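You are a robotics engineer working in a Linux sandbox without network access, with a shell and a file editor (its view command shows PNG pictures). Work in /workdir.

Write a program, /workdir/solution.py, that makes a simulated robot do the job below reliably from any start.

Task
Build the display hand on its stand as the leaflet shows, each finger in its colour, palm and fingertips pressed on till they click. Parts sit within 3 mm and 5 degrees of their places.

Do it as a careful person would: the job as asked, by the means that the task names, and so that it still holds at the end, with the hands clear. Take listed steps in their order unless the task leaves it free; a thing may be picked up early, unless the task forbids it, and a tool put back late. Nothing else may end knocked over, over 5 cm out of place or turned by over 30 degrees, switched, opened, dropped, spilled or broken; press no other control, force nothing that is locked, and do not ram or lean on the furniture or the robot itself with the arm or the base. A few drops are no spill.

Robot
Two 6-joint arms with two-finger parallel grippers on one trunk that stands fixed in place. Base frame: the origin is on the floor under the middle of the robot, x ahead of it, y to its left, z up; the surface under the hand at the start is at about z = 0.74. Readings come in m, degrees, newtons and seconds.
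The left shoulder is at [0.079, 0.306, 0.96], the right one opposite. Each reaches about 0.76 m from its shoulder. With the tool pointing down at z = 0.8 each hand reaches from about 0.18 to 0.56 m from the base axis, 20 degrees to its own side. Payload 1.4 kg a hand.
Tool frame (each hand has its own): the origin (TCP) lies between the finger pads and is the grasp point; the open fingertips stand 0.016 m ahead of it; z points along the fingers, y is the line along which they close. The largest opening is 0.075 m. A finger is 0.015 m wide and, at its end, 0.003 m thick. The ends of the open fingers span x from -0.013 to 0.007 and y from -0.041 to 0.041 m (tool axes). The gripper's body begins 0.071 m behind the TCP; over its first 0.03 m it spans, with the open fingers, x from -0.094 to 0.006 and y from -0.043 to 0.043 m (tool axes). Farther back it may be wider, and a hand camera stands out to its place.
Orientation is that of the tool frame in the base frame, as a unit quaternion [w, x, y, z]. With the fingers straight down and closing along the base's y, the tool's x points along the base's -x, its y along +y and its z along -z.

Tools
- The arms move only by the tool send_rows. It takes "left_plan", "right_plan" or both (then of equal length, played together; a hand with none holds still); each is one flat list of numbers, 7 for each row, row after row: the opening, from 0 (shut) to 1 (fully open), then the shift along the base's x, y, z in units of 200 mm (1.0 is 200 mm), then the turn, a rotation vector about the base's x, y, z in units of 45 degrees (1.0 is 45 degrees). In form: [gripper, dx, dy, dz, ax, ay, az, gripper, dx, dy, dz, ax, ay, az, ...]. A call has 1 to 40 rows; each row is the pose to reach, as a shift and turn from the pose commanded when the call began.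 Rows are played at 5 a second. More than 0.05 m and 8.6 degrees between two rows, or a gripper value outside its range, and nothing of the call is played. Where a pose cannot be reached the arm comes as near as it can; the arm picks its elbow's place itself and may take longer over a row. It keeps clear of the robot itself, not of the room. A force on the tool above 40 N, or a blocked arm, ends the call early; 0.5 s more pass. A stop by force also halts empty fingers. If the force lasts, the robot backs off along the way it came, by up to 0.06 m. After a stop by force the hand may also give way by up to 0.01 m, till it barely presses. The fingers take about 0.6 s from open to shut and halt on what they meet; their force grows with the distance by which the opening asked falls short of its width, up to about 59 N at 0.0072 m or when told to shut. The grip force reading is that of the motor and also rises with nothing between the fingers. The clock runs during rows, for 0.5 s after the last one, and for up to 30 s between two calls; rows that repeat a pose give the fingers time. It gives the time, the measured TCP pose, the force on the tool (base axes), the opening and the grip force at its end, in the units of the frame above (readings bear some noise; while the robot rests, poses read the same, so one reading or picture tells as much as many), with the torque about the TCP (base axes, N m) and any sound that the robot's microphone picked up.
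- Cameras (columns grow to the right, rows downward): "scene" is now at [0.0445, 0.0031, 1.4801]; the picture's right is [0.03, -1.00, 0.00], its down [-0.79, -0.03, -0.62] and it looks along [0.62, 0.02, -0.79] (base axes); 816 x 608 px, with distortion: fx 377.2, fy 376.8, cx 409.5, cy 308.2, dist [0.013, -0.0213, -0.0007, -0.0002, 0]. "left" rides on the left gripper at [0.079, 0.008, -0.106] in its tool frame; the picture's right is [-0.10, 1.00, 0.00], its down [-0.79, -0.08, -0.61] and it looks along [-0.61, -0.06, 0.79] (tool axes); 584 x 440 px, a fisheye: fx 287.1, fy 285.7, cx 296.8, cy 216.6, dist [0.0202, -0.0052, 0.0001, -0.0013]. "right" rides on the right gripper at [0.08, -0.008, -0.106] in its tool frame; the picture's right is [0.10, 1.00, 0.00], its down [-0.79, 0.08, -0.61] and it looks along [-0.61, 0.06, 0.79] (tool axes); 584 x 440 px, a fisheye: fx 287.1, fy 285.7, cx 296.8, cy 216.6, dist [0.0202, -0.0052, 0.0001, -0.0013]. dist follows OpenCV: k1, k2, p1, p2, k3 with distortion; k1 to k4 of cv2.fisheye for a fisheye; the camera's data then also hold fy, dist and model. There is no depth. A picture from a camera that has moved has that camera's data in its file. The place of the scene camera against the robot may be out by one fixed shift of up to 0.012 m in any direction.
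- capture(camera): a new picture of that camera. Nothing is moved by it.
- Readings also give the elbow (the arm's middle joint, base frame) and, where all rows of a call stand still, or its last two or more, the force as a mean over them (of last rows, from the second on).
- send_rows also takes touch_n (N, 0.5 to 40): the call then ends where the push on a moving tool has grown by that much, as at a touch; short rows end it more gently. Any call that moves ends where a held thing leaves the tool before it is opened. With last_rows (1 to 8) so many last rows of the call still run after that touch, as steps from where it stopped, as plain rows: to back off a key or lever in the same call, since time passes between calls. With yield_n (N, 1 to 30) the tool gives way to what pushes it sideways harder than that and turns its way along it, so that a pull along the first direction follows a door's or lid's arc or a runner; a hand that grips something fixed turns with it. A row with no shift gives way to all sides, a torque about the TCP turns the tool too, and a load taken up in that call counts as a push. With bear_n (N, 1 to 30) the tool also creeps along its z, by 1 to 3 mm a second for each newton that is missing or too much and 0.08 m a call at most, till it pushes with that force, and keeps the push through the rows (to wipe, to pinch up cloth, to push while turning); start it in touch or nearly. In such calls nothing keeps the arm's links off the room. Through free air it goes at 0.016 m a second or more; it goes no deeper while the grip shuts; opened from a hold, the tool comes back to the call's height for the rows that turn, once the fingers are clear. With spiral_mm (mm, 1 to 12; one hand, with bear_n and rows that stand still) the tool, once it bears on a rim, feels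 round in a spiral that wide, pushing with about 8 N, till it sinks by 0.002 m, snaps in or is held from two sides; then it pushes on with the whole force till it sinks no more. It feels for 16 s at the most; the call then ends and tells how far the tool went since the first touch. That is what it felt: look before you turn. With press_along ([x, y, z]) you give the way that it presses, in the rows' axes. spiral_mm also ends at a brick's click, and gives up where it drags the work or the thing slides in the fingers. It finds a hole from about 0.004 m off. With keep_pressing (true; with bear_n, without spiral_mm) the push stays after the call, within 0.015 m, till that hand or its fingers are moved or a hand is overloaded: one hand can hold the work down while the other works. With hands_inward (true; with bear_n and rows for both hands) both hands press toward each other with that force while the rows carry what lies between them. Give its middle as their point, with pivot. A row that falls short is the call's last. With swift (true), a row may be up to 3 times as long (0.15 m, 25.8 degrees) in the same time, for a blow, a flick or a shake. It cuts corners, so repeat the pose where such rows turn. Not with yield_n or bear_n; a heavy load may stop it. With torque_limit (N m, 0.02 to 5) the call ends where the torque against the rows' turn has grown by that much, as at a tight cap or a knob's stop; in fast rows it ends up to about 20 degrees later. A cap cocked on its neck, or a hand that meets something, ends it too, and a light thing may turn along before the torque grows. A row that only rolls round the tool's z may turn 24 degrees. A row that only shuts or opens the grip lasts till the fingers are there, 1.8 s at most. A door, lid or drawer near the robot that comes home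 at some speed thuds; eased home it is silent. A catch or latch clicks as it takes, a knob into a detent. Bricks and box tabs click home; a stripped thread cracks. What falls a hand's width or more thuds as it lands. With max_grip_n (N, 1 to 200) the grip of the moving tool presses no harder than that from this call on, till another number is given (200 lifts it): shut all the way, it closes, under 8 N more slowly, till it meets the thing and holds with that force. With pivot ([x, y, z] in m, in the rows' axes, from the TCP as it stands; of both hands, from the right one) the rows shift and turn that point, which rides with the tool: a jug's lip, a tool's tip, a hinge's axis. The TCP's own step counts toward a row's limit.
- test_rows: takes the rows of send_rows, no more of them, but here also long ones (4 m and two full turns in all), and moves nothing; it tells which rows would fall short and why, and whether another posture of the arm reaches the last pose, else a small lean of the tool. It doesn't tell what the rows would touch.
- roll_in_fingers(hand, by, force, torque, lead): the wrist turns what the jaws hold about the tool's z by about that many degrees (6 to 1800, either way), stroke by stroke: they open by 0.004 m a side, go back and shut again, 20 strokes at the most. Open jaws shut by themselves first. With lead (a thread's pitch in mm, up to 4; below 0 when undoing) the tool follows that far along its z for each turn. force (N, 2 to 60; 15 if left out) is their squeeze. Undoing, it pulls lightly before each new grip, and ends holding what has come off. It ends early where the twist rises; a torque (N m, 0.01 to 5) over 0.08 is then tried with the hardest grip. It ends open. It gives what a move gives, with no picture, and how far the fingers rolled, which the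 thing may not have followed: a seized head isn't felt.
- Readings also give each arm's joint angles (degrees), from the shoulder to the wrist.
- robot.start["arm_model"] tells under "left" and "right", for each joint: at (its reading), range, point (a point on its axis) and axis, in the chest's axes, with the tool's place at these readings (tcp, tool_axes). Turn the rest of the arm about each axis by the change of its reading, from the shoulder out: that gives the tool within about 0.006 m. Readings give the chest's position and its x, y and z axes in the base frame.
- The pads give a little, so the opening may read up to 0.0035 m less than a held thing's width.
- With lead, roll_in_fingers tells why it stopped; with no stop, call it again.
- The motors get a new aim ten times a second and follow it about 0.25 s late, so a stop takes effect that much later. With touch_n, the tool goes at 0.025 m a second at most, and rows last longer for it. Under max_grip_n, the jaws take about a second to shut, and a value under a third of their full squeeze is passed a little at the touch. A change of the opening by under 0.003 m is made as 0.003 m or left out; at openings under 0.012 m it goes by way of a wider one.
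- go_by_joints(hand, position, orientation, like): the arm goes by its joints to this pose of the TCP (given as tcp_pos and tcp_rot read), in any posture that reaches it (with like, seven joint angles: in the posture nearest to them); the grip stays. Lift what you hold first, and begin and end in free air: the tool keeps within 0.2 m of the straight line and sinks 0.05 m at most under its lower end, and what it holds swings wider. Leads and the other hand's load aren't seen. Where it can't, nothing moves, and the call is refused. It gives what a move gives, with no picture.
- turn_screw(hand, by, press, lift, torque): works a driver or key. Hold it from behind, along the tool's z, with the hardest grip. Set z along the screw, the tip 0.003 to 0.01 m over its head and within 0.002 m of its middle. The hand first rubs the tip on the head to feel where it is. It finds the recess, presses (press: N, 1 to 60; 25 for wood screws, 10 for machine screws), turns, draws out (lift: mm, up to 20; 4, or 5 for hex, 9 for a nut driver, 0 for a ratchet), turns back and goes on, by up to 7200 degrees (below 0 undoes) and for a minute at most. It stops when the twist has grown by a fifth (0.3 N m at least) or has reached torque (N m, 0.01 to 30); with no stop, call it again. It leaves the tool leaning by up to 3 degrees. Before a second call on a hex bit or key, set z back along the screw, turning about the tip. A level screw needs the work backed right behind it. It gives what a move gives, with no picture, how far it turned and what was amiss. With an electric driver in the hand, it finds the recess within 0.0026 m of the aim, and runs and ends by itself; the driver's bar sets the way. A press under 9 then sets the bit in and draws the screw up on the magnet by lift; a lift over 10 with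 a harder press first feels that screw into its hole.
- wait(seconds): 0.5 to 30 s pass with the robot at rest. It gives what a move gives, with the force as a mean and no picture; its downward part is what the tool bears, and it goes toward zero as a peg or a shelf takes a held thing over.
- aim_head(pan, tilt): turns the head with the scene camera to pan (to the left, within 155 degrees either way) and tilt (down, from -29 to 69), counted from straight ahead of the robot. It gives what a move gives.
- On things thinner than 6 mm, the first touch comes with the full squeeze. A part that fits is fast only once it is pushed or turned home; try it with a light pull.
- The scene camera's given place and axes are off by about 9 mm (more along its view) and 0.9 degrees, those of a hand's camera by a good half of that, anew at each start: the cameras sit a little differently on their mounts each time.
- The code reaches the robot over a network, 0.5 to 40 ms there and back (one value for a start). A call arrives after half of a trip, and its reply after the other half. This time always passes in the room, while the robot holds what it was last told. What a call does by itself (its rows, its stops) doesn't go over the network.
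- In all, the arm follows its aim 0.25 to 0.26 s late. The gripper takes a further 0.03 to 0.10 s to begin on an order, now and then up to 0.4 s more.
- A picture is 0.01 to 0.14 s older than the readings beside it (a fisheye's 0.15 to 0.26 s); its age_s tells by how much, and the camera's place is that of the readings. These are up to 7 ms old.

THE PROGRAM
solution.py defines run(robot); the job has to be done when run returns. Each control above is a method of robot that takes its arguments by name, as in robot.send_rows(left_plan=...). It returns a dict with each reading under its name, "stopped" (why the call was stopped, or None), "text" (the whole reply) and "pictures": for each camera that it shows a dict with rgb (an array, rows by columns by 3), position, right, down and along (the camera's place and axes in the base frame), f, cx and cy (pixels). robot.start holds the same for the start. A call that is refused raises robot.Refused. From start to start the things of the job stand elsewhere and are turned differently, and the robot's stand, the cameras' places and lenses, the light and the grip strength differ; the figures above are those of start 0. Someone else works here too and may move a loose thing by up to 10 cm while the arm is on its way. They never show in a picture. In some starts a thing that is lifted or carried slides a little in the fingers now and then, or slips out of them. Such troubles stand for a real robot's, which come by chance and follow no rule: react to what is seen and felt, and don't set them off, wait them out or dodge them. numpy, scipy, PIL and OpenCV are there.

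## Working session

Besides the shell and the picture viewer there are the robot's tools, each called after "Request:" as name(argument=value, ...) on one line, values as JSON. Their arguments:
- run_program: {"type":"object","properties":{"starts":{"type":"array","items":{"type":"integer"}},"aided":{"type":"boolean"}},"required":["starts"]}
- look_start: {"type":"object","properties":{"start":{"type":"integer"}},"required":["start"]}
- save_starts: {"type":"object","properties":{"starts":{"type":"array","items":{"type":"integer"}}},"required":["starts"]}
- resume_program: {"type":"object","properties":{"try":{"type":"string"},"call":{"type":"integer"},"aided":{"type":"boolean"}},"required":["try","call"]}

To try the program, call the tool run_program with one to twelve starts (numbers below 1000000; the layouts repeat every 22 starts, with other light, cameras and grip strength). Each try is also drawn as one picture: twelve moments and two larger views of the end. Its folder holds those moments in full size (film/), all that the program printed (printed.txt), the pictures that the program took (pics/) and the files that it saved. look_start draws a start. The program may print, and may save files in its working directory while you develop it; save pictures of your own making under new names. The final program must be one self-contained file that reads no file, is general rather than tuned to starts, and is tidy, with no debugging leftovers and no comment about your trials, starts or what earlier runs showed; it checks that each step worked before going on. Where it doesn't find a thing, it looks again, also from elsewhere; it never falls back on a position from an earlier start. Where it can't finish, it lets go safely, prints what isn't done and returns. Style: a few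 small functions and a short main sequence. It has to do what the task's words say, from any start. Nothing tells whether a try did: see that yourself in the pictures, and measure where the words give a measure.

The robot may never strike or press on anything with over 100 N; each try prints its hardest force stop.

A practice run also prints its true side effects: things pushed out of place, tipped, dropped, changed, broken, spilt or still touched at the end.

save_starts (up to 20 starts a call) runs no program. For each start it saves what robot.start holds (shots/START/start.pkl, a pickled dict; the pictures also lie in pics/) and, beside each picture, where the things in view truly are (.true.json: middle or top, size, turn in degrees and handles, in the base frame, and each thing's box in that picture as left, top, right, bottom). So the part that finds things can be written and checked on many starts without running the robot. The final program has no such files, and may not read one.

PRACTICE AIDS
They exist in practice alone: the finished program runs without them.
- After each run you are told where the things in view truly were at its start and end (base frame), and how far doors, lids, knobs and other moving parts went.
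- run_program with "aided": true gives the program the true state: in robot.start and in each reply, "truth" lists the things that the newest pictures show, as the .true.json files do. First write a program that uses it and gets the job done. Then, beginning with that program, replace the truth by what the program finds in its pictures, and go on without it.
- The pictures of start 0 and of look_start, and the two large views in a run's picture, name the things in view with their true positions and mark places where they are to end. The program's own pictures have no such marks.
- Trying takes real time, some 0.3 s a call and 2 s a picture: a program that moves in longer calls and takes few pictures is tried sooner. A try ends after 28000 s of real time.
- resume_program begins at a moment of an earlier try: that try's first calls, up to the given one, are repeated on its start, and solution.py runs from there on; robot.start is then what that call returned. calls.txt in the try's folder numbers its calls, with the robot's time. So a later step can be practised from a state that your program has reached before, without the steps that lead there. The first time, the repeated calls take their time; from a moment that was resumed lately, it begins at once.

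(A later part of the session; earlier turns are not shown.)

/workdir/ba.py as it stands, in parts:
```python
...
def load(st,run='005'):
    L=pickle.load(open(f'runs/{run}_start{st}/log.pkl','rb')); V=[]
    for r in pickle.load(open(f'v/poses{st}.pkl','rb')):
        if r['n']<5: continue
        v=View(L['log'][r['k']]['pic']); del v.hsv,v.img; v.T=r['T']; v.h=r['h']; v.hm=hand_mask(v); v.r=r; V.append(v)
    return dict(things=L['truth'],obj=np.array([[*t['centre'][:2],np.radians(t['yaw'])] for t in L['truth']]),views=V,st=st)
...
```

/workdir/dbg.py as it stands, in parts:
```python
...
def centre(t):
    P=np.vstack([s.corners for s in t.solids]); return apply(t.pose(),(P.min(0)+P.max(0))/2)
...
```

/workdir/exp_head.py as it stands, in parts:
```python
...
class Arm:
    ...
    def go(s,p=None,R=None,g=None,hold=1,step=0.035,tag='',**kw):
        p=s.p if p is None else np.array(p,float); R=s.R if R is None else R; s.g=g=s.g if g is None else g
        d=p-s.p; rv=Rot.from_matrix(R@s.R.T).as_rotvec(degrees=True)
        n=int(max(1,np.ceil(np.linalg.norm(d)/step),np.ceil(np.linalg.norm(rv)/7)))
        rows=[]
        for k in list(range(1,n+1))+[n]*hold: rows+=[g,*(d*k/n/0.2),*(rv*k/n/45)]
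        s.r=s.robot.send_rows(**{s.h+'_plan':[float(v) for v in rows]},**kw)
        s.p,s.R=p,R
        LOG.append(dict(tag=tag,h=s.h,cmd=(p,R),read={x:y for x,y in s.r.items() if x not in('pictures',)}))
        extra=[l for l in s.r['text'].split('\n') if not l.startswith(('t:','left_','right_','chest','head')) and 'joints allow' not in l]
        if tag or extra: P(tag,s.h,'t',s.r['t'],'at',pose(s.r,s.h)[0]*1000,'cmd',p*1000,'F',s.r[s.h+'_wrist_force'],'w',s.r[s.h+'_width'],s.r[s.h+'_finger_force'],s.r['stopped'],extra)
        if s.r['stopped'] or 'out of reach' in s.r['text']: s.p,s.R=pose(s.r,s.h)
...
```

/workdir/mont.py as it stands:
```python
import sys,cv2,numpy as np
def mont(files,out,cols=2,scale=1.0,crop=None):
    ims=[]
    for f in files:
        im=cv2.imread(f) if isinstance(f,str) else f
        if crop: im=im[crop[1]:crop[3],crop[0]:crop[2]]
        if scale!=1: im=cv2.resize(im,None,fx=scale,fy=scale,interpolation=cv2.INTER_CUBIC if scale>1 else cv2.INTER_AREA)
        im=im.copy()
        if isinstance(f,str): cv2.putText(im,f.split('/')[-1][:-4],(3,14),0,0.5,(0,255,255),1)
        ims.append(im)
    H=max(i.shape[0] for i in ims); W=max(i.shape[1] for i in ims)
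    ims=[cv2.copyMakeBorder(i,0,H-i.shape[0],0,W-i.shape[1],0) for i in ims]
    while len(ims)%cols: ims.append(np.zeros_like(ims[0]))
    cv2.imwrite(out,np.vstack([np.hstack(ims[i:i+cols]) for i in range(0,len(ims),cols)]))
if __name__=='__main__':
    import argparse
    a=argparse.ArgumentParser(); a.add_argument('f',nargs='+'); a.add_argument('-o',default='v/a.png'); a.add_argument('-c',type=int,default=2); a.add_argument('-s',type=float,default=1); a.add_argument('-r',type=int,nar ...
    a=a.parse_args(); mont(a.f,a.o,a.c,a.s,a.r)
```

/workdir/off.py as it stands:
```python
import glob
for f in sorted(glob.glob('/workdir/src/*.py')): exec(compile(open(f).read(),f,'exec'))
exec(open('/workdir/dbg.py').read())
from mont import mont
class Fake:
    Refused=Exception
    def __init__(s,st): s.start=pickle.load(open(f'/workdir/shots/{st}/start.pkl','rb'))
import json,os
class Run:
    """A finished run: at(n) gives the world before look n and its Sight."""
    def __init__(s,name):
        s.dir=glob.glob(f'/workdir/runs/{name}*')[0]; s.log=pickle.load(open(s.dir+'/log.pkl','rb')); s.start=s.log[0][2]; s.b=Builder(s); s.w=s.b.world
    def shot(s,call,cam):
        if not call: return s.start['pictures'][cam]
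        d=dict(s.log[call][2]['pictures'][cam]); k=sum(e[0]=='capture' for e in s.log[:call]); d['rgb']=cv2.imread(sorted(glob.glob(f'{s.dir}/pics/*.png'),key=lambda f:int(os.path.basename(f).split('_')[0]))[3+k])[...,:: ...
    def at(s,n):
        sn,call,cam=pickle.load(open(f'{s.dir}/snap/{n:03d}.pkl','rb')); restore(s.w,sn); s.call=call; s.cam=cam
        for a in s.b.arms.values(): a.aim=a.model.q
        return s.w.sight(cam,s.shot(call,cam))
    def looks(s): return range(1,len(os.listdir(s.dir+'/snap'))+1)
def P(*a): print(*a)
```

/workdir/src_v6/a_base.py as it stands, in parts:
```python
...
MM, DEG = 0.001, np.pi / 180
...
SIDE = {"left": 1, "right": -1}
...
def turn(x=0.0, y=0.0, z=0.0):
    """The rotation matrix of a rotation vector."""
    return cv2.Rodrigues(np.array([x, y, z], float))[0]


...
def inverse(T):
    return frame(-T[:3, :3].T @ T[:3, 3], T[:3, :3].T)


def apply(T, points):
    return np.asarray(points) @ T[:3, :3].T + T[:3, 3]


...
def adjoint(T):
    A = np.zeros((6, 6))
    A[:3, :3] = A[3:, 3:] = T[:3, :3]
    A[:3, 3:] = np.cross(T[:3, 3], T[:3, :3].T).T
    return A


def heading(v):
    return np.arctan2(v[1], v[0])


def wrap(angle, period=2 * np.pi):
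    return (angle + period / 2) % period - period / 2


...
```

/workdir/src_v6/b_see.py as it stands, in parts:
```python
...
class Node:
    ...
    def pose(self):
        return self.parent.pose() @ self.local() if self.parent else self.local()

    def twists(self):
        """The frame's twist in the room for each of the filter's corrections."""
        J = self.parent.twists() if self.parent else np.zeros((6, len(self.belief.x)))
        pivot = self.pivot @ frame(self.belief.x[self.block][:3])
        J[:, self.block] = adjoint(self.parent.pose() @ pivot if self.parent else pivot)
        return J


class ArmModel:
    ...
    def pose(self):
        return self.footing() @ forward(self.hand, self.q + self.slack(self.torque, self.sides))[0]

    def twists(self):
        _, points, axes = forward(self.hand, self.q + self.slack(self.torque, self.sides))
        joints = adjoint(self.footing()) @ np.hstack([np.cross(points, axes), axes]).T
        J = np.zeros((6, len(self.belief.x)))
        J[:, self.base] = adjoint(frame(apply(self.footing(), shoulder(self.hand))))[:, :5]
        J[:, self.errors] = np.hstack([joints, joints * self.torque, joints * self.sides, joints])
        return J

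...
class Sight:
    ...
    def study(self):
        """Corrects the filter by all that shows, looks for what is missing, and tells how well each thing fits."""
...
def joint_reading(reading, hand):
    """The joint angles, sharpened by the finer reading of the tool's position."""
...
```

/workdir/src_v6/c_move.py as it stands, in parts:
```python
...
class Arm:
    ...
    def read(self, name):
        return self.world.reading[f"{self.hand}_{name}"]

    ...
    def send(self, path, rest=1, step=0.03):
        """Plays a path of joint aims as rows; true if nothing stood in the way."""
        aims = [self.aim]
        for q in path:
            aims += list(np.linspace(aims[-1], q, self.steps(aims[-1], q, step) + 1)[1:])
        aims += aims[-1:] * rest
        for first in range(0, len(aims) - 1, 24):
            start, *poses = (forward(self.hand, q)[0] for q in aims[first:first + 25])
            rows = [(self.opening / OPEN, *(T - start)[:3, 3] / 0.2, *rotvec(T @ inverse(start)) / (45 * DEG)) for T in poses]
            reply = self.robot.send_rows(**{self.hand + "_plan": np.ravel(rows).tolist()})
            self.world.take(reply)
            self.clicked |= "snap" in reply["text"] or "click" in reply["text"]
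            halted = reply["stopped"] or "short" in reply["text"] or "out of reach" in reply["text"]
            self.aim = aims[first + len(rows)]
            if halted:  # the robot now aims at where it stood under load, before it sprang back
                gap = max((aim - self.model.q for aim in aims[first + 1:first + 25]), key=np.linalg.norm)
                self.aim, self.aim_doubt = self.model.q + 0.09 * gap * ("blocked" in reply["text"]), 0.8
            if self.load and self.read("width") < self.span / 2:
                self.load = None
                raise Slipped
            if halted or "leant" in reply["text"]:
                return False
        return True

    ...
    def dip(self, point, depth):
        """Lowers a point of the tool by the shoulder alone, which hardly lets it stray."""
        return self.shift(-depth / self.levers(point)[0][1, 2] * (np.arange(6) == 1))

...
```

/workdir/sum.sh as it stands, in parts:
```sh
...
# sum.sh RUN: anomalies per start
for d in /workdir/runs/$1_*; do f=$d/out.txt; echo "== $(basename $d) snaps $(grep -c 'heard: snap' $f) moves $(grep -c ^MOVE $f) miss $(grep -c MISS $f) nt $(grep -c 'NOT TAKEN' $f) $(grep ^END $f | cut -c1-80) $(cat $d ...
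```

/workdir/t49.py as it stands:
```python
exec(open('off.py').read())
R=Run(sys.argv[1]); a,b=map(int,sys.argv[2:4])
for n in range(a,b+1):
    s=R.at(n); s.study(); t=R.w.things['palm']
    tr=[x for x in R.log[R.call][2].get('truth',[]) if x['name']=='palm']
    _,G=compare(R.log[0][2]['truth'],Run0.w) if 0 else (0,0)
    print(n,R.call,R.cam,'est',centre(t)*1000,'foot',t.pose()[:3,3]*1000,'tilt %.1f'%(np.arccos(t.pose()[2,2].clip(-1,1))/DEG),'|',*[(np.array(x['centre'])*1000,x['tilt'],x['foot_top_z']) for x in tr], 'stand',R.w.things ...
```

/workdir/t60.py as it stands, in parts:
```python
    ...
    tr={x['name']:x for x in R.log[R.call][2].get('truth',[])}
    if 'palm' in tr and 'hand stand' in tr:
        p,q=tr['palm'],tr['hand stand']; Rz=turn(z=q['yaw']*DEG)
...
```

```bash
cd /workdir && cat > t63.py <<'E'
exec(open('off.py').read())
import re
for d in sorted(sum([glob.glob(f'runs/{a}_*') for a in sys.argv[1:]],[])):
    L=open(d+'/out.txt').read().split('\n'); on=False; R=None; k=0
    for i,l in enumerate(L):
        if l.startswith('MOVE'): on=l.startswith('MOVE palm') and 'seat' in l; g=l.split()[2]; k=0
        if not on: continue
        if l.startswith('  look'): n=int(l.split()[1])
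        if l.startswith('   dip'):
            k+=1; dip=np.array(re.findall(r'-?\d+\.\d*',l),float)
            wig=np.array(re.findall(r'-?\d+\.\d*',L[i+1]),float) if 'wiggle' in L[i+1] else None
            res=next(x.split()[0] for x in L[i:] if x.startswith(('  in','  MISS','  SLIP')))
            if k>2 and res=='MISS': continue
            R=R or Run(os.path.basename(d)); s=R.at(n); s.study(); w=R.w; t=w.things['palm']; st=w.things['stand']
            view=inverse(st.pose()); rel=view@t.pose(); J=adjoint(inverse(t.pose()))@(t.twists()-st.twists()); C=(J@w.belief.P@J.T)
            cam=apply(inverse(t.pose()),w.cameras[t.parent.hand].pose()[:3,3]); sc=apply(inverse(t.pose()),w.cameras['scene'].pose()[:3,3])
            tr={x['name']:x for x in R.log[R.call][2].get('truth',[])}; e=''
            if 'palm' in tr and 'hand stand' in tr:
                p,q=tr['palm'],tr['hand stand']; Rz=turn(z=p['yaw']*DEG)
                e=t.pose()[:3,:3].T@(centre(t)-centre(st)); dd=Rz.T@(np.array(p['centre'])-q['centre']); Rp=turn(z=heading(t.pose()[:3,0])); e=(Rp.T@(centre(t)-centre(st))-dd)/MM
                e='err %5.1f %5.1f %5.1f tilt %d/%.1f yaw %.1f'%(*e,p['tilt'],np.arccos(rel[2,2])/DEG,wrap(p['yaw']-q['yaw'],180))
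            print(d[5:].replace('_start','/'),g,k,'cam %4.0f sc %4.0f'%(heading(cam)/DEG,heading(sc)/DEG),'sd %.1f %.1f'%tuple(np.sqrt(np.diag(C)[:2])/MM),e,'dip',dip.round(1),'' if wig is None else wig.round(1),res,flush=True)
E
OMP_NUM_THREADS=1 python3 t63.py 034 035 036 | sed 's/\[ /[/g; s/  */ /g'
```

```text
034/0 r40 1 cam -91 sc -90 sd 0.4 0.7 err 0.2 1.0 0.1 tilt 1/0.4 yaw -1.0 dip [0.2 -0.3 -3.8] [ 0.5 -3.4 -13.7] in
034/16 r50 1 cam -91 sc -98 sd 0.4 0.8 err 0.4 -1.3 0.3 tilt 1/0.7 yaw 1.0 dip [0.1 0.7 -1.5] [-0. -4.8 -17. ] in
034/19 r50 1 cam -25 sc -83 sd 0.6 0.5 err -0.4 -0.2 0.1 tilt 1/1.3 yaw -2.0 dip [-0.2 -0.5 -1.7] [ 1.7 -1.6 -10.2] in
034/24 r30 1 cam -12 sc -53 sd 0.7 0.4 err 0.6 -0.8 -0.4 tilt 0/0.2 yaw 0.0 dip [0.1 -0.4 -4.4] in
034/26 l30 1 cam -156 sc -61 sd 0.6 0.5 err 0.8 -0.6 0.6 tilt 1/1.1 yaw 0.0 dip [-0.2 -0.8 -7. ] in
034/28 r30 1 cam -93 sc -131 sd 0.4 0.7 err -0.1 0.4 0.0 tilt 0/0.1 yaw 0.0 dip [0. -0.2 -4.6] in
034/29 r30 1 cam -88 sc -99 sd 0.3 0.7 err -0.1 -0.5 0.1 tilt 1/0.9 yaw -6.0 dip [0.2 -0.3 -0.6] [0.4 -0.6 -0.8] in
034/30 r10 1 cam -96 sc -90 sd 0.3 0.7 err -0.1 -0.5 0.1 tilt 0/0.3 yaw 0.0 dip [0.1 0.1 -3.8] [0.6 0.1 -9.8] in
034/32 r30 1 cam -24 sc -13 sd 0.7 0.4 err 1.8 -0.7 0.6 tilt 1/1.1 yaw -5.0 dip [-0.3 2.6 0.4] [1. 0.6 -1.3] in
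034/33 r40 1 cam -23 sc -50 sd 0.7 0.6 err -0.2 0.2 -0.9 tilt 1/1.0 yaw -3.0 dip [0.6 0.2 -1.5] [1. -0.2 -3. ] in
034/42 r20 1 cam 2 sc -2 sd 0.7 0.3 err 0.5 -0.9 0.5 tilt 1/0.7 yaw -2.0 dip [-1. -1. 1.5] [-0.6 -0.7 1.5] MISS
034/42 r20 2 cam 2 sc -2 sd 0.7 0.3 err -0.1 0.7 1.1 tilt 1/0.4 yaw -3.0 dip [1.6 -0.1 -0.4] [2.5 -0.1 -6.4] in
034/5 l20 1 cam -171 sc -144 sd 0.7 0.4 err 0.1 0.6 0.1 tilt 1/0.7 yaw -1.0 dip [-0.1 -0.2 -1.1] [-1.6 -0.2 -11. ] in
035/16 r50 1 cam -92 sc -98 sd 0.4 0.8 err 0.7 -0.7 0.5 tilt 0/0.0 yaw 0.0 dip [-1.2 2.4 0.3] [-0.7 1.4 -0.6] MISS
035/16 r50 2 cam -91 sc -99 sd 0.4 0.8 err 0.2 -1.1 1.0 tilt 0/0.0 yaw 1.0 dip [0.4 0.1 -5.3] in
035/23 l40 1 cam -153 sc -72 sd 0.6 0.5 err -0.3 -0.4 1.1 tilt 1/0.8 yaw 1.0 dip [0.4 -0.7 -2.6] [-4.2 -4.2 -12.6] in
035/25 r50 1 cam -98 sc -129 sd 0.4 0.7 err -0.1 -0.5 0.1 tilt 1/0.3 yaw 0.0 dip [-0.1 0.2 -5.6] in
035/31 l30 1 cam -100 sc -59 sd 0.3 0.7 err -0.0 -0.1 0.3 tilt 0/0.3 yaw 1.0 dip [1.6 2.6 0.5] [1.2 2.6 0.4] MISS
035/31 l30 2 cam -100 sc -59 sd 0.3 0.7 err -0.7 -0.0 0.2 tilt 1/0.9 yaw -1.0 dip [0.5 -0.5 -4.4] in
035/34 l30 1 cam 175 sc -170 sd 0.9 0.4 err 0.0 0.1 0.8 tilt 1/0.3 yaw -1.0 dip [1.1 0.3 0.8] [0.6 -0.4 1. ] MISS
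035/34 l30 2 cam 175 sc -170 sd 0.9 0.4 err 0.3 0.2 0.9 tilt 1/0.4 yaw -1.0 dip [1.2 -0.4 1.2] [0.5 -0.5 0.9] MISS
035/34 l30 6 cam 175 sc -170 sd 1.1 0.4 err -1.0 -0.3 1.7 tilt 1/0.1 yaw 0.0 dip [-2.4 0.8 -3.4] [-3.6 0.3 -13.7] in
035/35 r40 1 cam -25 sc -98 sd 0.6 0.5 err -0.0 -0.8 0.6 tilt 1/0.7 yaw 1.0 dip [-1.3 2.4 0.8] [-0.4 2.6 0.7] MISS
035/35 r40 2 cam -25 sc -98 sd 0.6 0.5 err 0.3 -0.6 0.4 tilt 1/0.9 yaw 1.0 dip [0.7 -1.1 -5.4] in
035/36 l30 1 cam 10 sc 66 sd 0.7 0.4 err 0.5 1.2 -0.7 tilt 0/0.6 yaw 0.0 dip [0.2 0.4 -4.9] in
035/37 r50 1 cam -67 sc -115 sd 0.4 0.6 err -0.9 -1.0 -0.0 tilt 1/0.5 yaw 1.0 dip [0. -1. -4.9] in
035/38 r50 1 cam -81 sc -98 sd 6.9 18.3 err 0.6 -0.3 3.8 tilt 1/0.2 yaw -4.0 dip [-0.7 2.3 2.9] [0.7 -0.2 2.6] MISS
035/38 r50 2 cam -81 sc -99 sd 6.9 18.3 err -0.3 2.7 3.3 tilt 2/0.3 yaw -5.0 dip [-0.9 0.5 3.6] [-0.1 -1.1 2.4] MISS
035/38 r50 4 cam -81 sc -100 sd 7.0 18.6 err -2.6 9.2 2.9 tilt 8/0.1 yaw -7.0 dip [0.8 -3.7 -5. ] SLIP
035/39 r30 1 cam -92 sc -76 sd 0.4 0.8 err -0.4 0.0 0.9 tilt 0/0.5 yaw 1.0 dip [-0. -1.2 -2.4] [-0.2 -2.3 -15. ] in
035/40 r30 1 cam -92 sc -91 sd 0.4 0.8 err 0.4 -0.5 -0.9 tilt 1/0.3 yaw 2.0 dip [-0.1 -0.2 -3.5] [-0.6 -2. -14.2] in
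035/60 r50 1 cam -92 sc -101 sd 0.4 0.8 err 0.5 -0.8 0.5 tilt 1/1.0 yaw -1.0 dip [0.1 0.6 -2.4] [ 0.2 -6. -18.6] in
036/44 r40 1 cam -108 sc -90 sd 0.5 0.8 err 0.5 0.2 -0.1 tilt 1/0.3 yaw 0.0 dip [-0. 0.4 -5.4] in
036/46 r30 1 cam -23 sc -55 sd 0.6 0.4 err 0.2 0.4 -0.0 tilt 1/0.7 yaw -1.0 dip [0.6 -0.3 -3.5] [ 1.8 -0.8 -13.8] in
036/49 l20 1 cam -158 sc -145 sd 0.7 0.5 err 0.6 0.4 0.3 tilt 1/0.7 yaw -2.0 dip [-0.2 -0.2 -3.7] [-0.8 0.5 -15.6] in
036/53 l30 1 cam -99 sc -61 sd 0.3 0.7 err -0.4 -0.1 -0.1 tilt 0/0.2 yaw 0.0 dip [0.4 3. 0.2] [1.2 4.6 0.2] MISS
036/53 l30 2 cam -97 sc -60 sd 0.3 0.7 err -0.4 -0.0 0.1 tilt 1/1.1 yaw -1.0 dip [-0.6 -0.7 -5. ] in
036/56 l30 1 cam 179 sc -170 sd 0.9 0.4 err -1.1 -0.0 1.5 tilt 1/0.3 yaw 1.0 dip [0.4 0.4 1.3] [0.2 0.8 1.3] MISS
036/56 l30 2 cam 179 sc -171 sd 0.9 0.4 err -0.6 -0.2 1.4 tilt 1/0.2 yaw 1.0 dip [1.6 0.2 1.5] [1.8 -0.7 1.2] MISS
036/56 r40 1 cam -150 sc -169 sd 0.8 0.6 err 0.8 0.5 -0.1 tilt 0/0.3 yaw -1.0 dip [-0.2 -0.2 -4.9] in
036/57 r40 1 cam -25 sc -97 sd 0.6 0.5 err 0.2 0.4 -0.2 tilt 0/0.2 yaw 1.0 dip [-3.3 3.6 0.7] [-2.8 3.2 0.3] MISS
036/57 r40 2 cam -25 sc -96 sd 0.6 0.5 err 0.2 -0.1 0.4 tilt 0/0.5 yaw -1.0 dip [-0.1 -0.8 -4.8] in
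036/58 l30 1 cam 8 sc 65 sd 0.7 0.4 err 0.4 0.9 0.4 tilt 1/0.7 yaw 0.0 dip [0.6 0.4 -2.3] [ 8.7 4.3 -16.7] in
036/59 l20 1 cam -156 sc -115 sd 0.6 0.4 err -0.6 -0.0 -0.2 tilt 1/0.6 yaw 2.0 dip [1.5 0.6 0.7] [0.1 1.4 0.4] MISS
036/59 l20 2 cam -156 sc -115 sd 0.6 0.5 err -0.8 -0.5 -0.1 tilt 0/0.5 yaw 2.0 dip [-1.3 -0.4 -7.5] in
036/63 r40 1 cam -53 sc -84 sd 0.5 0.6 err -0.6 -1.3 1.9 tilt 0/0.5 yaw 0.0 dip [0.6 -1. -4.4] in
036/64 r20 1 cam 2 sc -7 sd 0.8 0.4 err -0.8 1.0 0.2 tilt 1/0.2 yaw 0.0 dip [-1.2 -1. 0.8] [-2.4 1.6 1. ] MISS
036/64 r20 2 cam 2 sc -7 sd 17.4 6.0 err -0.6 0.2 0.1 tilt 1/0.1 yaw 0.0 dip [1. 0.2 -2.4] [ 1.7 0.6 -11.6] in
036/65 l30 1 cam 149 sc 173 sd 0.7 0.5 err -0.6 0.3 0.2 tilt 0/0.1 yaw 0.0 dip [1.8 -1. 0.6] [-2.8 0.6 -12.1] in
036/82 l30 1 cam -159 sc -99 sd 0.7 0.6 err -0.4 -0.7 0.5 tilt 1/1.0 yaw 1.0 dip [-0.9 -0.2 -3. ] [-1.3 -0.7 -11.3] in
```

```bash
cd /workdir && for r in 036_start53 036_start57; do awk '/MOVE palm.*seat/{on=1} on' runs/$r/out.txt | sed 's/  */ /g'| cut -c1-120 | head -26 | tail -21; done
```

```text
 took width 0.0049
 look 29 call 72 l 7 min 0.49 d 0.3 0.06 held 0.71 d[ 0.1 0.04 -0.03] [-0.03 0.15 0.04]
 look 30 call 74 l 9 min 0.69 d 0.3 0.10 held 0.75 d[-0.01 -0.04 0.02] [ 0. 0.01 -0.03]
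 look 31 call 75 s 13 min 0.68 d 0.0 0.00 held 0.81 d[-0.03 -0.04 0.07] [ 0.02 -0.04 0. ]
 nudge [2.66 0.88] rot 0.4
 look 32 call 77 l 9 min 0.66 d 0.4 0.07 held 0.76 d[ 0.02 0.02 -0.05] [-0.01 0.02 -0. ]
 look 33 call 78 s 13 min 0.62 d 0.0 0.00 held 0.79 d[-0.22 -0.03 0.15] [ 0.02 -0.12 0. ]
 nudge [0.62] rot 0.4
 dip [0.35 2.98 0.21]
 wiggle [1.15 4.6 0.23]
 MISS (0, 0) [ 1.64 6.72 22.37] [-0.6, -0.1, 7.0]
 look 34 call 83 l 10 min 0.76 d 0.8 0.16 held 0.76 d[ 2.35 0.26 -1.32] [0.39 1.1 0.91]
 look 35 call 84 s 12 min 0.69 d 0.0 0.00 held 0.69 d[-0.51 -0.07 0.34] [ 0.04 -0.26 -0. ]
 nudge [6.31 1.2 1.17 1.09 0.43] rot 1.3
 look 36 call 89 l 9 min 0.74 d 0.5 0.11 held 0.75 d[ 0.65 -0.03 -0.48] [0.13 0.35 0.22]
 look 37 call 90 s 13 min 0.72 d 0.0 0.00 held 0.82 d[ 0.03 -0.02 0.03] [ 0.02 -0.02 0.01]
 nudge [0.33] rot 1.7
 dip [-0.61 -0.7 -5.02]
 ! 96 None ['heard: snap']
 click True pushes 9:1.6,22:1.7,28:0.3
 in (0, 0) [-0.41 -1.22 0.35] [-1.6, 0.3, 0.5]
 took width 0.0051
 look 34 call 90 r 4 min 0.78 d 0.7 0.12 held 0.78 d[ 0.19 0.11 -0.92] [0.09 0.18 0.16]
 look 35 call 92 r 5 min 0.80 d 0.5 0.08 held 0.80 d[-0. 0.04 -0.04] [-0.02 -0.05 -0.01]
 look 36 call 93 s 14 min 0.83 d 0.0 0.00 held 0.90 d[ 0.04 0.02 -0.06] [-0.02 0.01 -0.01]
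 nudge [3.02 0.05] rot 0.3
 look 37 call 95 r 5 min 0.79 d 0.3 0.08 held 0.79 d[-0.04 0.02 -0.02] [ 0.01 -0.01 0.01]
 look 38 call 96 s 14 min 0.84 d 0.0 0.00 held 0.90 d[-0.01 0.02 0.04] [-0.02 -0.01 -0.01]
 nudge [0.47] rot 0.3
 dip [-3.33 3.6 0.69]
 wiggle [-2.82 3.2 0.27]
 MISS (0, 0) [-6.47 6.39 23.06] [-0.2, -0.7, 5.1]
 look 39 call 101 r 5 min 0.81 d 0.9 0.14 held 0.81 d[ 0.34 0.21 -0.25] [-0.02 0.21 0.12]
 look 40 call 102 s 14 min 0.76 d 0.0 0.00 held 0.76 d[ 0.38 0.05 -0.39] [-0.02 0.17 0. ]
 nudge [4.09 2.55 0.6 ] rot 1.4
 look 41 call 105 r 6 min 0.47 d 0.9 0.16 held 0.79 d[-0.32 -0.18 0.19] [ 0.11 -0.16 -0. ]
 look 42 call 106 s 14 min 0.87 d 0.0 0.00 held 0.87 d[-0.12 0.04 0.2 ] [-0.03 -0.07 -0.01]
 nudge [0.21] rot 1.4
 dip [-0.08 -0.78 -4.82]
 ! 112 None ['heard: snap']
 click True pushes 9:1.7,22:2.2,28:1.0
 in (0, 0) [-0.15 -0.83 0.98] [2.7, 0.6, 2.2]
```

```bash
cd /workdir && cat > t64.py <<'E'
from off import *
r=Run(sys.argv[1]); h=sys.argv[2]; prev=None
for n in range(int(sys.argv[3]),int(sys.argv[4])+1):
    k,kw,x=r.log[n]
    if k=='capture': continue
    q=joint_reading(x,h); rows=np.reshape(kw[h+'_plan'],(-1,7))
    print(n,q/DEG,'d',(q-prev)/DEG if prev is not None else '',x[h+'_wrist_force'],len(rows)); prev=q
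E
OMP_NUM_THREADS=1 python3 t64.py 036_start53 left 71 94; OMP_NUM_THREADS=1 python3 t64.py 036_start57 right 89 109
```

```text
71 [ -5.9   -4.07 112.76  43.25  -5.5   -8.  ] d  [4.0, -0.7, 0.6] 11
73 [ -5.7   -4.18 116.27  39.56  -5.5   -7.8 ] d [ 0.2  -0.11  3.51 -3.69 -0.    0.2 ] [1.9, -0.1, -0.7] 3
76 [ -5.47  -3.19 115.5   39.59  -5.21  -8.1 ] d [ 0.22  0.99 -0.77  0.03  0.29 -0.3 ] [-3.2, -0.2, -2.2] 2
79 [ -5.68  -1.58 115.12  39.5   -5.31  -8.1 ] d [-0.21  1.61 -0.38 -0.09 -0.1  -0.  ] [0.2, -0.2, 2.8] 2
80 [ -5.76  -1.4  115.    39.3   -5.22  -8.09] d [-0.08  0.17 -0.12 -0.2   0.09  0.  ] [1.0, 0.4, 3.6] 17
81 [ -5.99  -4.98 119.41  35.4   -5.3   -7.6 ] d [-0.24 -3.57  4.42 -3.9  -0.08  0.49] [-0.6, -0.1, 7.0] 3
82 [ -5.7   -4.18 116.6   39.48  -5.3   -8.1 ] d [ 0.29  0.8  -2.82  4.09  0.   -0.5 ] [-4.7, -0.2, -4.2] 2
85 [ -5.8   -3.37 116.21  38.49  -5.5   -7.6 ] d [-0.1   0.81 -0.39 -1.   -0.2   0.5 ] [-2.2, 0.3, -1.9] 2
86 [ -5.72  -3.38 116.4   38.39  -5.39  -8.  ] d [ 0.08 -0.01  0.19 -0.1   0.11 -0.4 ] [0.6, 0.0, -0.7] 2
87 [ -5.71  -3.17 116.41  38.38  -5.49  -7.9 ] d [ 0.    0.22  0.01 -0.01 -0.1   0.1 ] [-1.1, -0.5, -0.6] 2
88 [ -5.7   -3.16 116.38  38.55  -5.5   -7.8 ] d [ 0.01  0.01 -0.03  0.17 -0.    0.1 ] [0.0, 0.1, -0.7] 2
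91 [ -5.68  -1.75 116.52  38.18  -5.51  -7.8 ] d [ 0.02  1.41  0.14 -0.37 -0.01  0.  ] [-0.9, -0.4, -0.3] 2
92 [ -6.11  -3.78 121.63  33.21  -6.29  -9.2 ] d [-0.43 -2.03  5.11 -4.97 -0.79 -1.4 ] [1.1, -0.3, -0.6] 2
93 [ -6.15  -3.75 122.73  31.89  -6.22  -9.29] d [-0.04  0.03  1.1  -1.32  0.07 -0.09] [-3.1, 1.4, 2.2] 2
94 [ -6.22  -3.66 122.63  32.    -6.39  -9.3 ] d [-0.07  0.09 -0.1   0.11 -0.16 -0.01] [-0.9, 0.3, 3.5] 6
89 [ 19.98   3.22 110.43  30.72 -21.89 -25.4 ] d  [1.7, 0.2, -0.6] 11
91 [ 20.43   3.92 112.83  27.71 -22.51 -26.2 ] d [ 0.45  0.71  2.4  -3.   -0.62 -0.8 ] [0.8, 0.0, -0.6] 2
94 [ 20.41   4.47 112.43  27.49 -22.5  -26.2 ] d [-0.02  0.54 -0.4  -0.22  0.01 -0.  ] [-2.3, -0.6, -1.4] 2
97 [ 20.32   6.11 111.54  27.43 -22.71 -26.3 ] d [-0.1   1.64 -0.89 -0.06 -0.21 -0.09] [-0.8, -1.1, -1.3] 2
98 [ 20.32   6.3  111.31  27.71 -22.61 -26.2 ] d [-0.    0.19 -0.23  0.28  0.1   0.1 ] [-0.7, -0.6, 1.9] 17
99 [ 20.2    3.68 115.54  22.94 -22.7  -25.7 ] d [-0.11 -2.62  4.23 -4.77 -0.1   0.5 ] [-0.2, -0.7, 5.1] 3
100 [ 20.19   4.13 113.3   27.29 -22.29 -26.  ] d [-0.01  0.45 -2.23  4.35  0.41 -0.31] [-3.2, -0.3, -2.2] 2
103 [ 20.04   4.42 113.11  26.4  -22.17 -26.01] d [-0.15  0.29 -0.2  -0.89  0.12 -0.  ] [-1.8, -0.7, -2.6] 2
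104 [ 20.1    4.13 113.39  26.28 -22.2  -24.8 ] d [ 0.07 -0.29  0.28 -0.12 -0.03  1.2 ] [0.9, 0.4, -0.8] 2
107 [ 20.2    5.52 113.49  25.98 -22.2  -24.7 ] d [ 0.09  1.4   0.1  -0.3   0.    0.1 ] [-0.9, -0.8, -0.1] 2
108 [ 20.28   4.63 117.3   21.98 -22.79 -26.4 ] d [ 0.08 -0.89  3.8  -4.   -0.59 -1.7 ] [1.5, 0.9, -0.9] 2
109 [ 20.41   4.82 118.48  20.28 -22.5  -25.7 ] d [ 0.13  0.19  1.18 -1.71  0.29  0.7 ] [0.2, -1.6, 2.2] 2
```

```bash
cd /workdir && grep -B8 -A8 'force on the tool passed' runs/036_start63/out.txt | sed 's/  */ /g'| cut -c1-200;  OMP_NUM_THREADS=1 python3 t64.py 036_start63 right 102 114; grep -B6 -A10 'UNSEEN' runs/036_start56/out.txt | sed 's/  */ /g'| cut -c1-160
```

```text
 seen [] z [37.69] fit [0.84]
MOVE palm r40 seat 0 cost 1.1 0.6 h 0 from [ 0.66 -0.06] call 96
 look 36 call 100 r 2 min 0.81 d 5.9 0.98
 look 37 call 102 r 0 min 0.00 d 0.0 0.00 lost ['palm', 'short red segment']
 look 38 call 103 s 16 min 0.52 d 0.0 0.00
 nudge [9.18 9.29 1.17] rot 0.9
 look 39 call 108 r 1 min 0.86 d 0.0 0.02 held 0.86 d[ 5.11 -0.13 -1.56] [0.14 0.94 0.1 ] lost ['short red segment']
 took width 0.0048
 ! 109 stopped in row 1 (right hand): the force on the tool passed its limit at 40 N (the readings are from after the stop); the commanded pose is now the measured one []
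 look 40 call 110 r 3 min 0.75 d 3.9 0.67 held 0.88 d[ 0.03 0.02 -0.14] [ 0.02 -0.11 -0.04]
 look 41 call 113 r 6 min 0.82 d 4.8 0.90 held 0.82 d[ 0.15 -0.16 -0.27] [0.11 0.14 0.01]
 look 42 call 114 s 12 min 0.54 d 0.0 0.00 held 0.76 d[ 0.11 0.09 -0.02] [-0.05 0.07 0.01]
 nudge [0.98 0.25] rot 0.5
 look 43 call 116 r 6 min 0.83 d 0.3 0.08 held 0.85 d[-0.1 -0.09 -0.01] [ 0.06 -0.03 -0.01]
 look 44 call 117 s 12 min 0.64 d 0.0 0.00 held 0.79 d[ 0.11 0.08 -0.05] [-0.04 0.07 0.02]
 nudge [0.6] rot 0.5
 dip [ 0.59 -1.04 -4.45]
104 [20.79 62.72 40.1  33.98  0.2   2.5 ] d  [1.9, 1.0, -1.8] 2
105 [20.68 62.69 39.67 32.87  0.2   1.2 ] d [-0.11 -0.03 -0.43 -1.12  0.   -1.3 ] [5.4, 2.0, -0.1] 2
106 [20.69 62.71 39.66 32.84  0.2   1.2 ] d [ 0.01  0.02 -0.01 -0.03 -0.    0.  ] [2.3, 0.1, 0.3] 2
107 [20.57 67.17 20.39 48.11  0.11  1.1 ] d [ -0.12   4.46 -19.27  15.27  -0.09  -0.1 ] [-9.6, -4.4, -1.7] 5
109 [20.71 67.81 25.49 48.38 -0.    1.2 ] d [ 0.14  0.64  5.1   0.27 -0.11  0.1 ] [-0.5, 0.2, 1.4] 15
111 [38.82 30.32 74.56 29.46  4.79  7.8 ] d [ 18.11 -37.48  49.07 -18.92   4.8    6.6 ] [-4.4, -3.3, -4.3] 18
112 [38.87 30.6  77.12 27.02  4.41  7.3 ] d [ 0.05  0.27  2.56 -2.44 -0.38 -0.51] [0.1, 0.6, 0.1] 3
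 look 17 call 46 l 5 min 0.45 d 0.6 0.06
 SEATED cuff [-0.39 0.02 -0.19] call 46
 true cuff [526. 83. 766.] yaw 73.0 tilt 0 z [754. 778.] | est-true [-1.5 1.22 -0.22] tilt 0.1
 look 18 call 51 r 6 min 0.84 d 3.1 0.40 lost ['short yellow segment']
 look 19 call 55 l 7 min 0.51 d 1.5 0.30 lost ['short yellow segment']
 look 20 call 57 l 7 min 0.83 d 0.9 0.15
 UNSEEN ['cuff'] z [13.78] fit [0]
 OVERVIEW ['cuff']
 look 21 call 60 s 17 min 0.81 d 0.0 0.00 lost ['cuff']
MOVE wrist ring l0 seat 0 cost 0.1 0.6 h 0 from [0.33 0.28] call 60
 look 22 call 62 l 12 min 0.53 d 0.5 0.14
 look 23 call 64 l 8 min 0.79 d 0.2 0.06
 nudge [0.75] rot 0.2
 look 24 call 67 l 12 min 0.53 d 0.1 0.06 held 0.95 d[-0.04 -0.01 -0.02] [0.2 0.27 0.39]
 took width 0.0358
 look 25 call 69 l 7 min 0.79 d 0.5 0.10 held 0.94 d[ 0.05 0.01 -0.02] [0.06 0.15 0.05]
 look 26 call 71 l 6 min 0.80 d 0.6 0.10 held 0.83 d[ 0.06 0. -0.07] [0.16 0.16 0.15]
```

```bash
cd /workdir && d=runs/036_start56; python3 mont.py $d/see/017.jpg $d/see/018.jpg $d/see/019.jpg $d/see/020.jpg runs/036_start63/see/036.jpg runs/036_start63/see/037.jpg -c 3 -s 0.7 -o v/a.png
```

```text
(no output)
```

View /workdir/v/a.png

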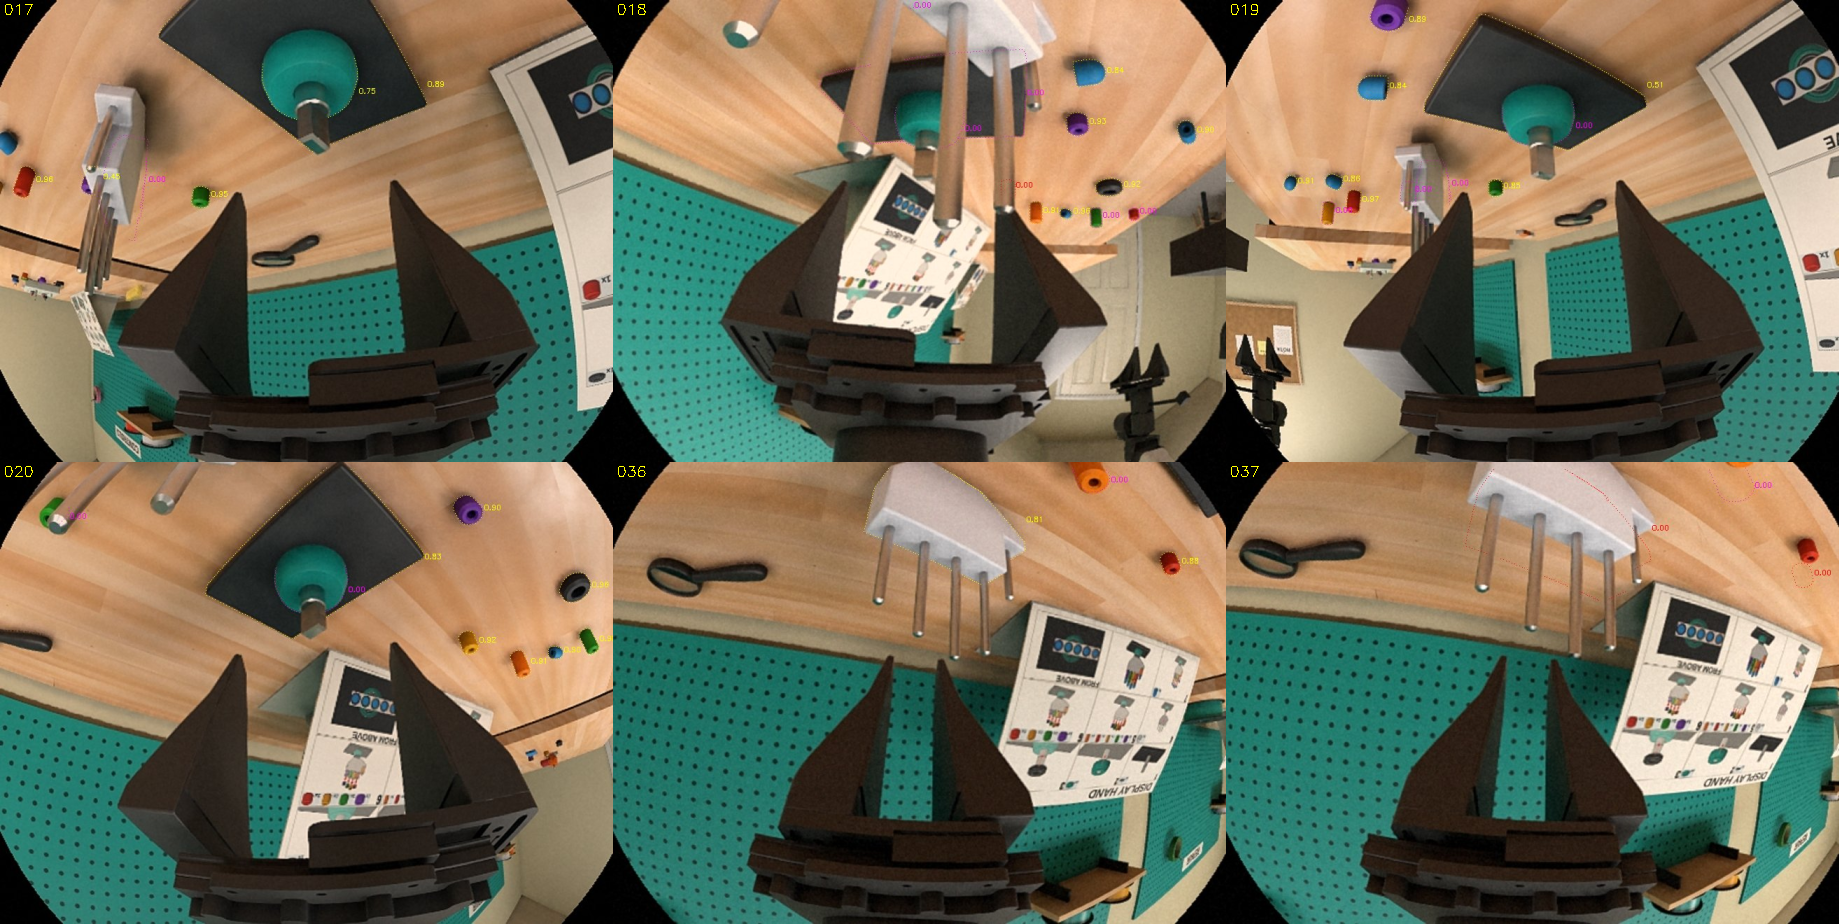

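```bash
cd /workdir && cat > t65.py <<'E'
from off import *
r=Run(sys.argv[1]); h=sys.argv[2]
for n in range(int(sys.argv[3]),int(sys.argv[4])+1):
    k,kw,x=r.log[n]
    print(n,k[:4],x.get('t'),joint_reading(x,h)/DEG if h+'_tcp_pos' in x else '',np.array(x.get(h+'_tcp_pos',[]))*1000,len(kw.get(h+'_plan',[]))//7,[(p['age_s'],np.array(p['position'])*1000) for p in x['pictures'].values()] if k=='capture' else '')
E
OMP_NUM_THREADS=1 python3 t65.py 036_start63 right 98 110; OMP_NUM_THREADS=1 python3 t65.py 035_start38 right 74 80;  OMP_NUM_THREADS=1 python3 t49.py 036_start56 1 21 | cut -c1-150
```

```text
98 send 206.9 [20.47 63.18 28.06 43.56  0.71  2.3 ] [661.  -76.  933.4] 24 
99 send 207.7 [20.62 63.9  28.6  44.1   0.59  2.3 ] [656.7 -75.4 920.7] 1 
100 capt None  [] 0 [(0.225, array([ 535.5, -124.6,  942.7]))]
101 send 209.5 [20.64 62.99 37.71 33.12  0.19  1.7 ] [667.9 -70.2 895.3] 4 
102 capt None  [] 0 [(0.225, array([ 545.8, -121.1,  910. ]))]
103 capt None  [] 0 [(0.034, array([  40.6,   -9.1, 1476.2]))]
104 send 213.6 [20.79 62.72 40.1  33.98  0.2   2.5 ] [657.2 -71.9 879.9] 2 
105 send 214.6 [20.68 62.69 39.67 32.87  0.2   1.2 ] [663.1 -72.  885.8] 2 
106 send 215.8 [20.69 62.71 39.66 32.84  0.2   1.2 ] [663.2 -71.8 885.7] 2 
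107 send 217.3 [20.57 67.17 20.39 48.11  0.11  1.1 ] [660.8 -74.  930.3] 5 
108 capt None  [] 0 [(0.21, array([ 539.9, -125.3,  949.5]))]
109 send 218.8 [20.71 67.81 25.49 48.38 -0.    1.2 ] [646.1 -77.4 889.8] 15 
110 capt None  [] 0 [(0.211, array([ 528.2, -128.1,  923.4]))]
74 send 122.2 [17.02 57.91 42.52 23.12 -8.   -2.9 ] [694.8 -83.8 946.3] 13 
75 capt None  [] 0 [(0.216, array([ 577.9, -147.2,  937. ]))]
76 capt None  [] 0 [(0.03, array([  35.3,    7.8, 1470.5]))]
77 send 124.3 [16.98 58.49 52.9  12.3  -8.5  -3.2 ] [693.7 -83.4 895.5] 4 
78 capt None  [] 0 [(0.218, array([ 577.3, -148.1,  886.6]))]
79 send 125.5 [16.92 57.92 49.48 14.57 -8.5  -2.3 ] [698.8 -81.8 920.5] 2 
80 send 126.4 [16.92 59.64 48.48 16.76 -8.6  -2.3 ] [694.3 -82.9 901.7] 2 
1 3 scene est [471.06 -50.47 809.  ] foot [476.76 -61.59 740.  ] tilt 0.0 | (array([473., -52., 809.]), 0, [0.74, 0.879]) stand [523.26  85.29]
2 5 left est [471.79 -50.98 809.  ] foot [477.51 -62.1  740.  ] tilt 0.0 | (array([473., -52., 809.]), 0, [0.74, 0.879]) stand [523.86  84.5 ]
3 7 left est [471.09 -50.93 809.  ] foot [476.64 -62.12 740.  ] tilt 0.0 | (array([473., -52., 809.]), 0, [0.74, 0.879]) stand [524.65  84.55]
4 9 left est [471.15 -50.96 809.  ] foot [476.71 -62.15 740.  ] tilt 0.0 | (array([473., -52., 809.]), 0, [0.74, 0.879]) stand [524.68  84.57]
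5 11 left est [471.11 -50.96 809.  ] foot [476.67 -62.15 740.  ] tilt 0.0 | (array([473., -52., 809.]), 0, [0.74, 0.879]) stand [524.56  84.45]
6 14 right est [471.11 -50.61 809.02] foot [476.66 -61.81 740.02] tilt 0.0 | (array([473., -52., 809.]), 0, [0.74, 0.879]) stand [524.71  84.52]
7 16 right est [471.23 -50.5  809.04] foot [476.79 -61.7  740.04] tilt 0.0 | (array([473., -52., 809.]), 0, [0.74, 0.879]) stand [524.73  84.47]
8 18 right est [471.31 -50.43 809.05] foot [476.88 -61.62 740.05] tilt 0.0 | (array([473., -52., 809.]), 0, [0.74, 0.879]) stand [524.78  84.43]
9 20 right est [471.27 -50.31 809.05] foot [476.84 -61.51 740.05] tilt 0.0 | (array([473., -52., 809.]), 0, [0.74, 0.879]) stand [524.8   84.48]
10 23 left est [ 503.72 -111.41  808.99] foot [ 498.5  -100.06  739.99] tilt 0.0 | (array([473., -52., 809.]), 0, [0.74, 0.879]) stand [525.02  84.19]
11 25 left est [ 503.87 -111.67  808.99] foot [ 498.64 -100.31  739.99] tilt 0.0 | (array([473., -52., 809.]), 0, [0.74, 0.879]) stand [525.04  84.03]
12 29 left est [ 503.22 -111.14  808.99] foot [498.01 -99.78 739.99] tilt 0.0 | (array([473., -52., 809.]), 0, [0.74, 0.879]) stand [525.07  83.97]
13 31 left est [ 503.1  -111.08  808.99] foot [497.88 -99.72 739.99] tilt 0.0 | (array([473., -52., 809.]), 0, [0.74, 0.879]) stand [524.99  84.04]
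14 33 left est [ 503.07 -111.07  808.99] foot [497.86 -99.71 739.99] tilt 0.0 | (array([473., -52., 809.]), 0, [0.74, 0.879]) stand [524.99  84.08]
15 38 left est [ 503.08 -111.07  808.99] foot [497.86 -99.71 739.99] tilt 0.0 | (array([473., -52., 809.]), 0, [0.74, 0.879]) stand [525.02  84.11]
16 40 left est [ 503.06 -111.1   808.99] foot [497.85 -99.74 739.99] tilt 0.0 | (array([473., -52., 809.]), 0, [0.74, 0.879]) stand [525.    84.12]
17 46 left est [ 502.99 -111.05  808.99] foot [497.78 -99.69 739.99] tilt 0.0 | (array([473., -52., 809.]), 0, [0.74, 0.879]) stand [524.91  84.2 ]
18 51 right est [ 503.22 -111.08  808.99] foot [498.01 -99.72 739.99] tilt 0.0 | (array([473., -52., 809.]), 0, [0.74, 0.879]) stand [525.09  84.16]
19 55 left est [ 503.34 -111.11  808.99] foot [498.13 -99.75 739.99] tilt 0.0 | (array([473., -52., 809.]), 0, [0.74, 0.879]) stand [525.09  83.69]
20 57 left est [ 503.29 -111.11  808.99] foot [498.07 -99.75 739.99] tilt 0.0 | (array([473., -52., 809.]), 0, [0.74, 0.879]) stand [525.07  84.18]
21 60 scene est [472.19 -51.01 809.  ] foot [477.8  -62.18 740.  ] tilt 0.0 | (array([473., -52., 809.]), 0, [0.74, 0.879]) stand [525.24  84.25]
```

```bash
cd /workdir && cat > t66.py <<'E'
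from off import *
rows_=[]
for d in sorted(sum([glob.glob(f'runs/{a}_*') for a in sys.argv[1:]],[])):
    log=pickle.load(open(d+'/log.pkl','rb')); last={}
    for n,(k,kw,x) in enumerate(log):
        if k!='send_rows': continue
        h=[a for a in SIDE if a+'_plan' in kw][0]; rows=np.reshape(kw[h+'_plan'],(-1,7))
        if h in last and abs(rows[:,1:]).max()<1e-6:
            m,y,r0=last[h]
            if abs(rows[0,0]-r0[-1,0])<1e-6 or x[h+'_width']>y[h+'_width'] and y[h+'_finger_force']<5 or rows[0,0]==0:
                rows_.append((joint_reading(x,h)[2]/DEG,np.linalg.norm(np.subtract(x[h+'_tcp_pos'],y[h+'_tcp_pos']))/MM,len(r0),abs(rows[0,0]-r0[-1,0])<1e-6,n-m))
        last[h]=(n,x,rows)
A=np.array(rows_)
for same in (1,0):
  for a,b in((0,35),(35,45),(45,55),(55,70),(70,90),(90,180)):
    s=A[(A[:,0]>=a)&(A[:,0]<b)&(A[:,3]==same)]
    if len(s): print('same grip' if same else 'grip',a,b,len(s),np.percentile(s[:,1],[50,75,90,100]))
E
OMP_NUM_THREADS=1 python3 t66.py 034 035 036; python3 mont.py runs/036_start56/see/010.jpg runs/036_start56/see/011.jpg -c 2 -s 1 -o v/a.png; grep 'look 1[01] ' runs/036_start56/out.txt
```

```text
same grip 0 35 2 [ 7.55 10.49 12.25 13.42]
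same grip 35 45 6 [0.49 0.98 1.41 1.73]
same grip 45 55 8 [0.99 1.34 1.64 2.14]
same grip 55 70 11 [0.32 0.71 1.24 1.81]
same grip 70 90 11 [0.33 1.55 1.77 1.84]
same grip 90 180 80 [0.41 0.98 1.26 3.09]
grip 0 35 2 [0.96 1.36 1.59 1.75]
grip 35 45 27 [0.97 1.97 2.93 5.23]
grip 45 55 47 [0.64 1.36 1.91 4.96]
grip 55 70 139 [0.71 1.15 1.71 2.7 ]
grip 70 90 152 [0.72 1.14 1.61 2.89]
grip 90 180 382 [0.62 1.03 1.58 4.99]
  look 10 call 23 l 9 min 0.57 d 1.7 0.22
  look 11 call 25 l 8 min 0.58 d 0.7 0.16
```

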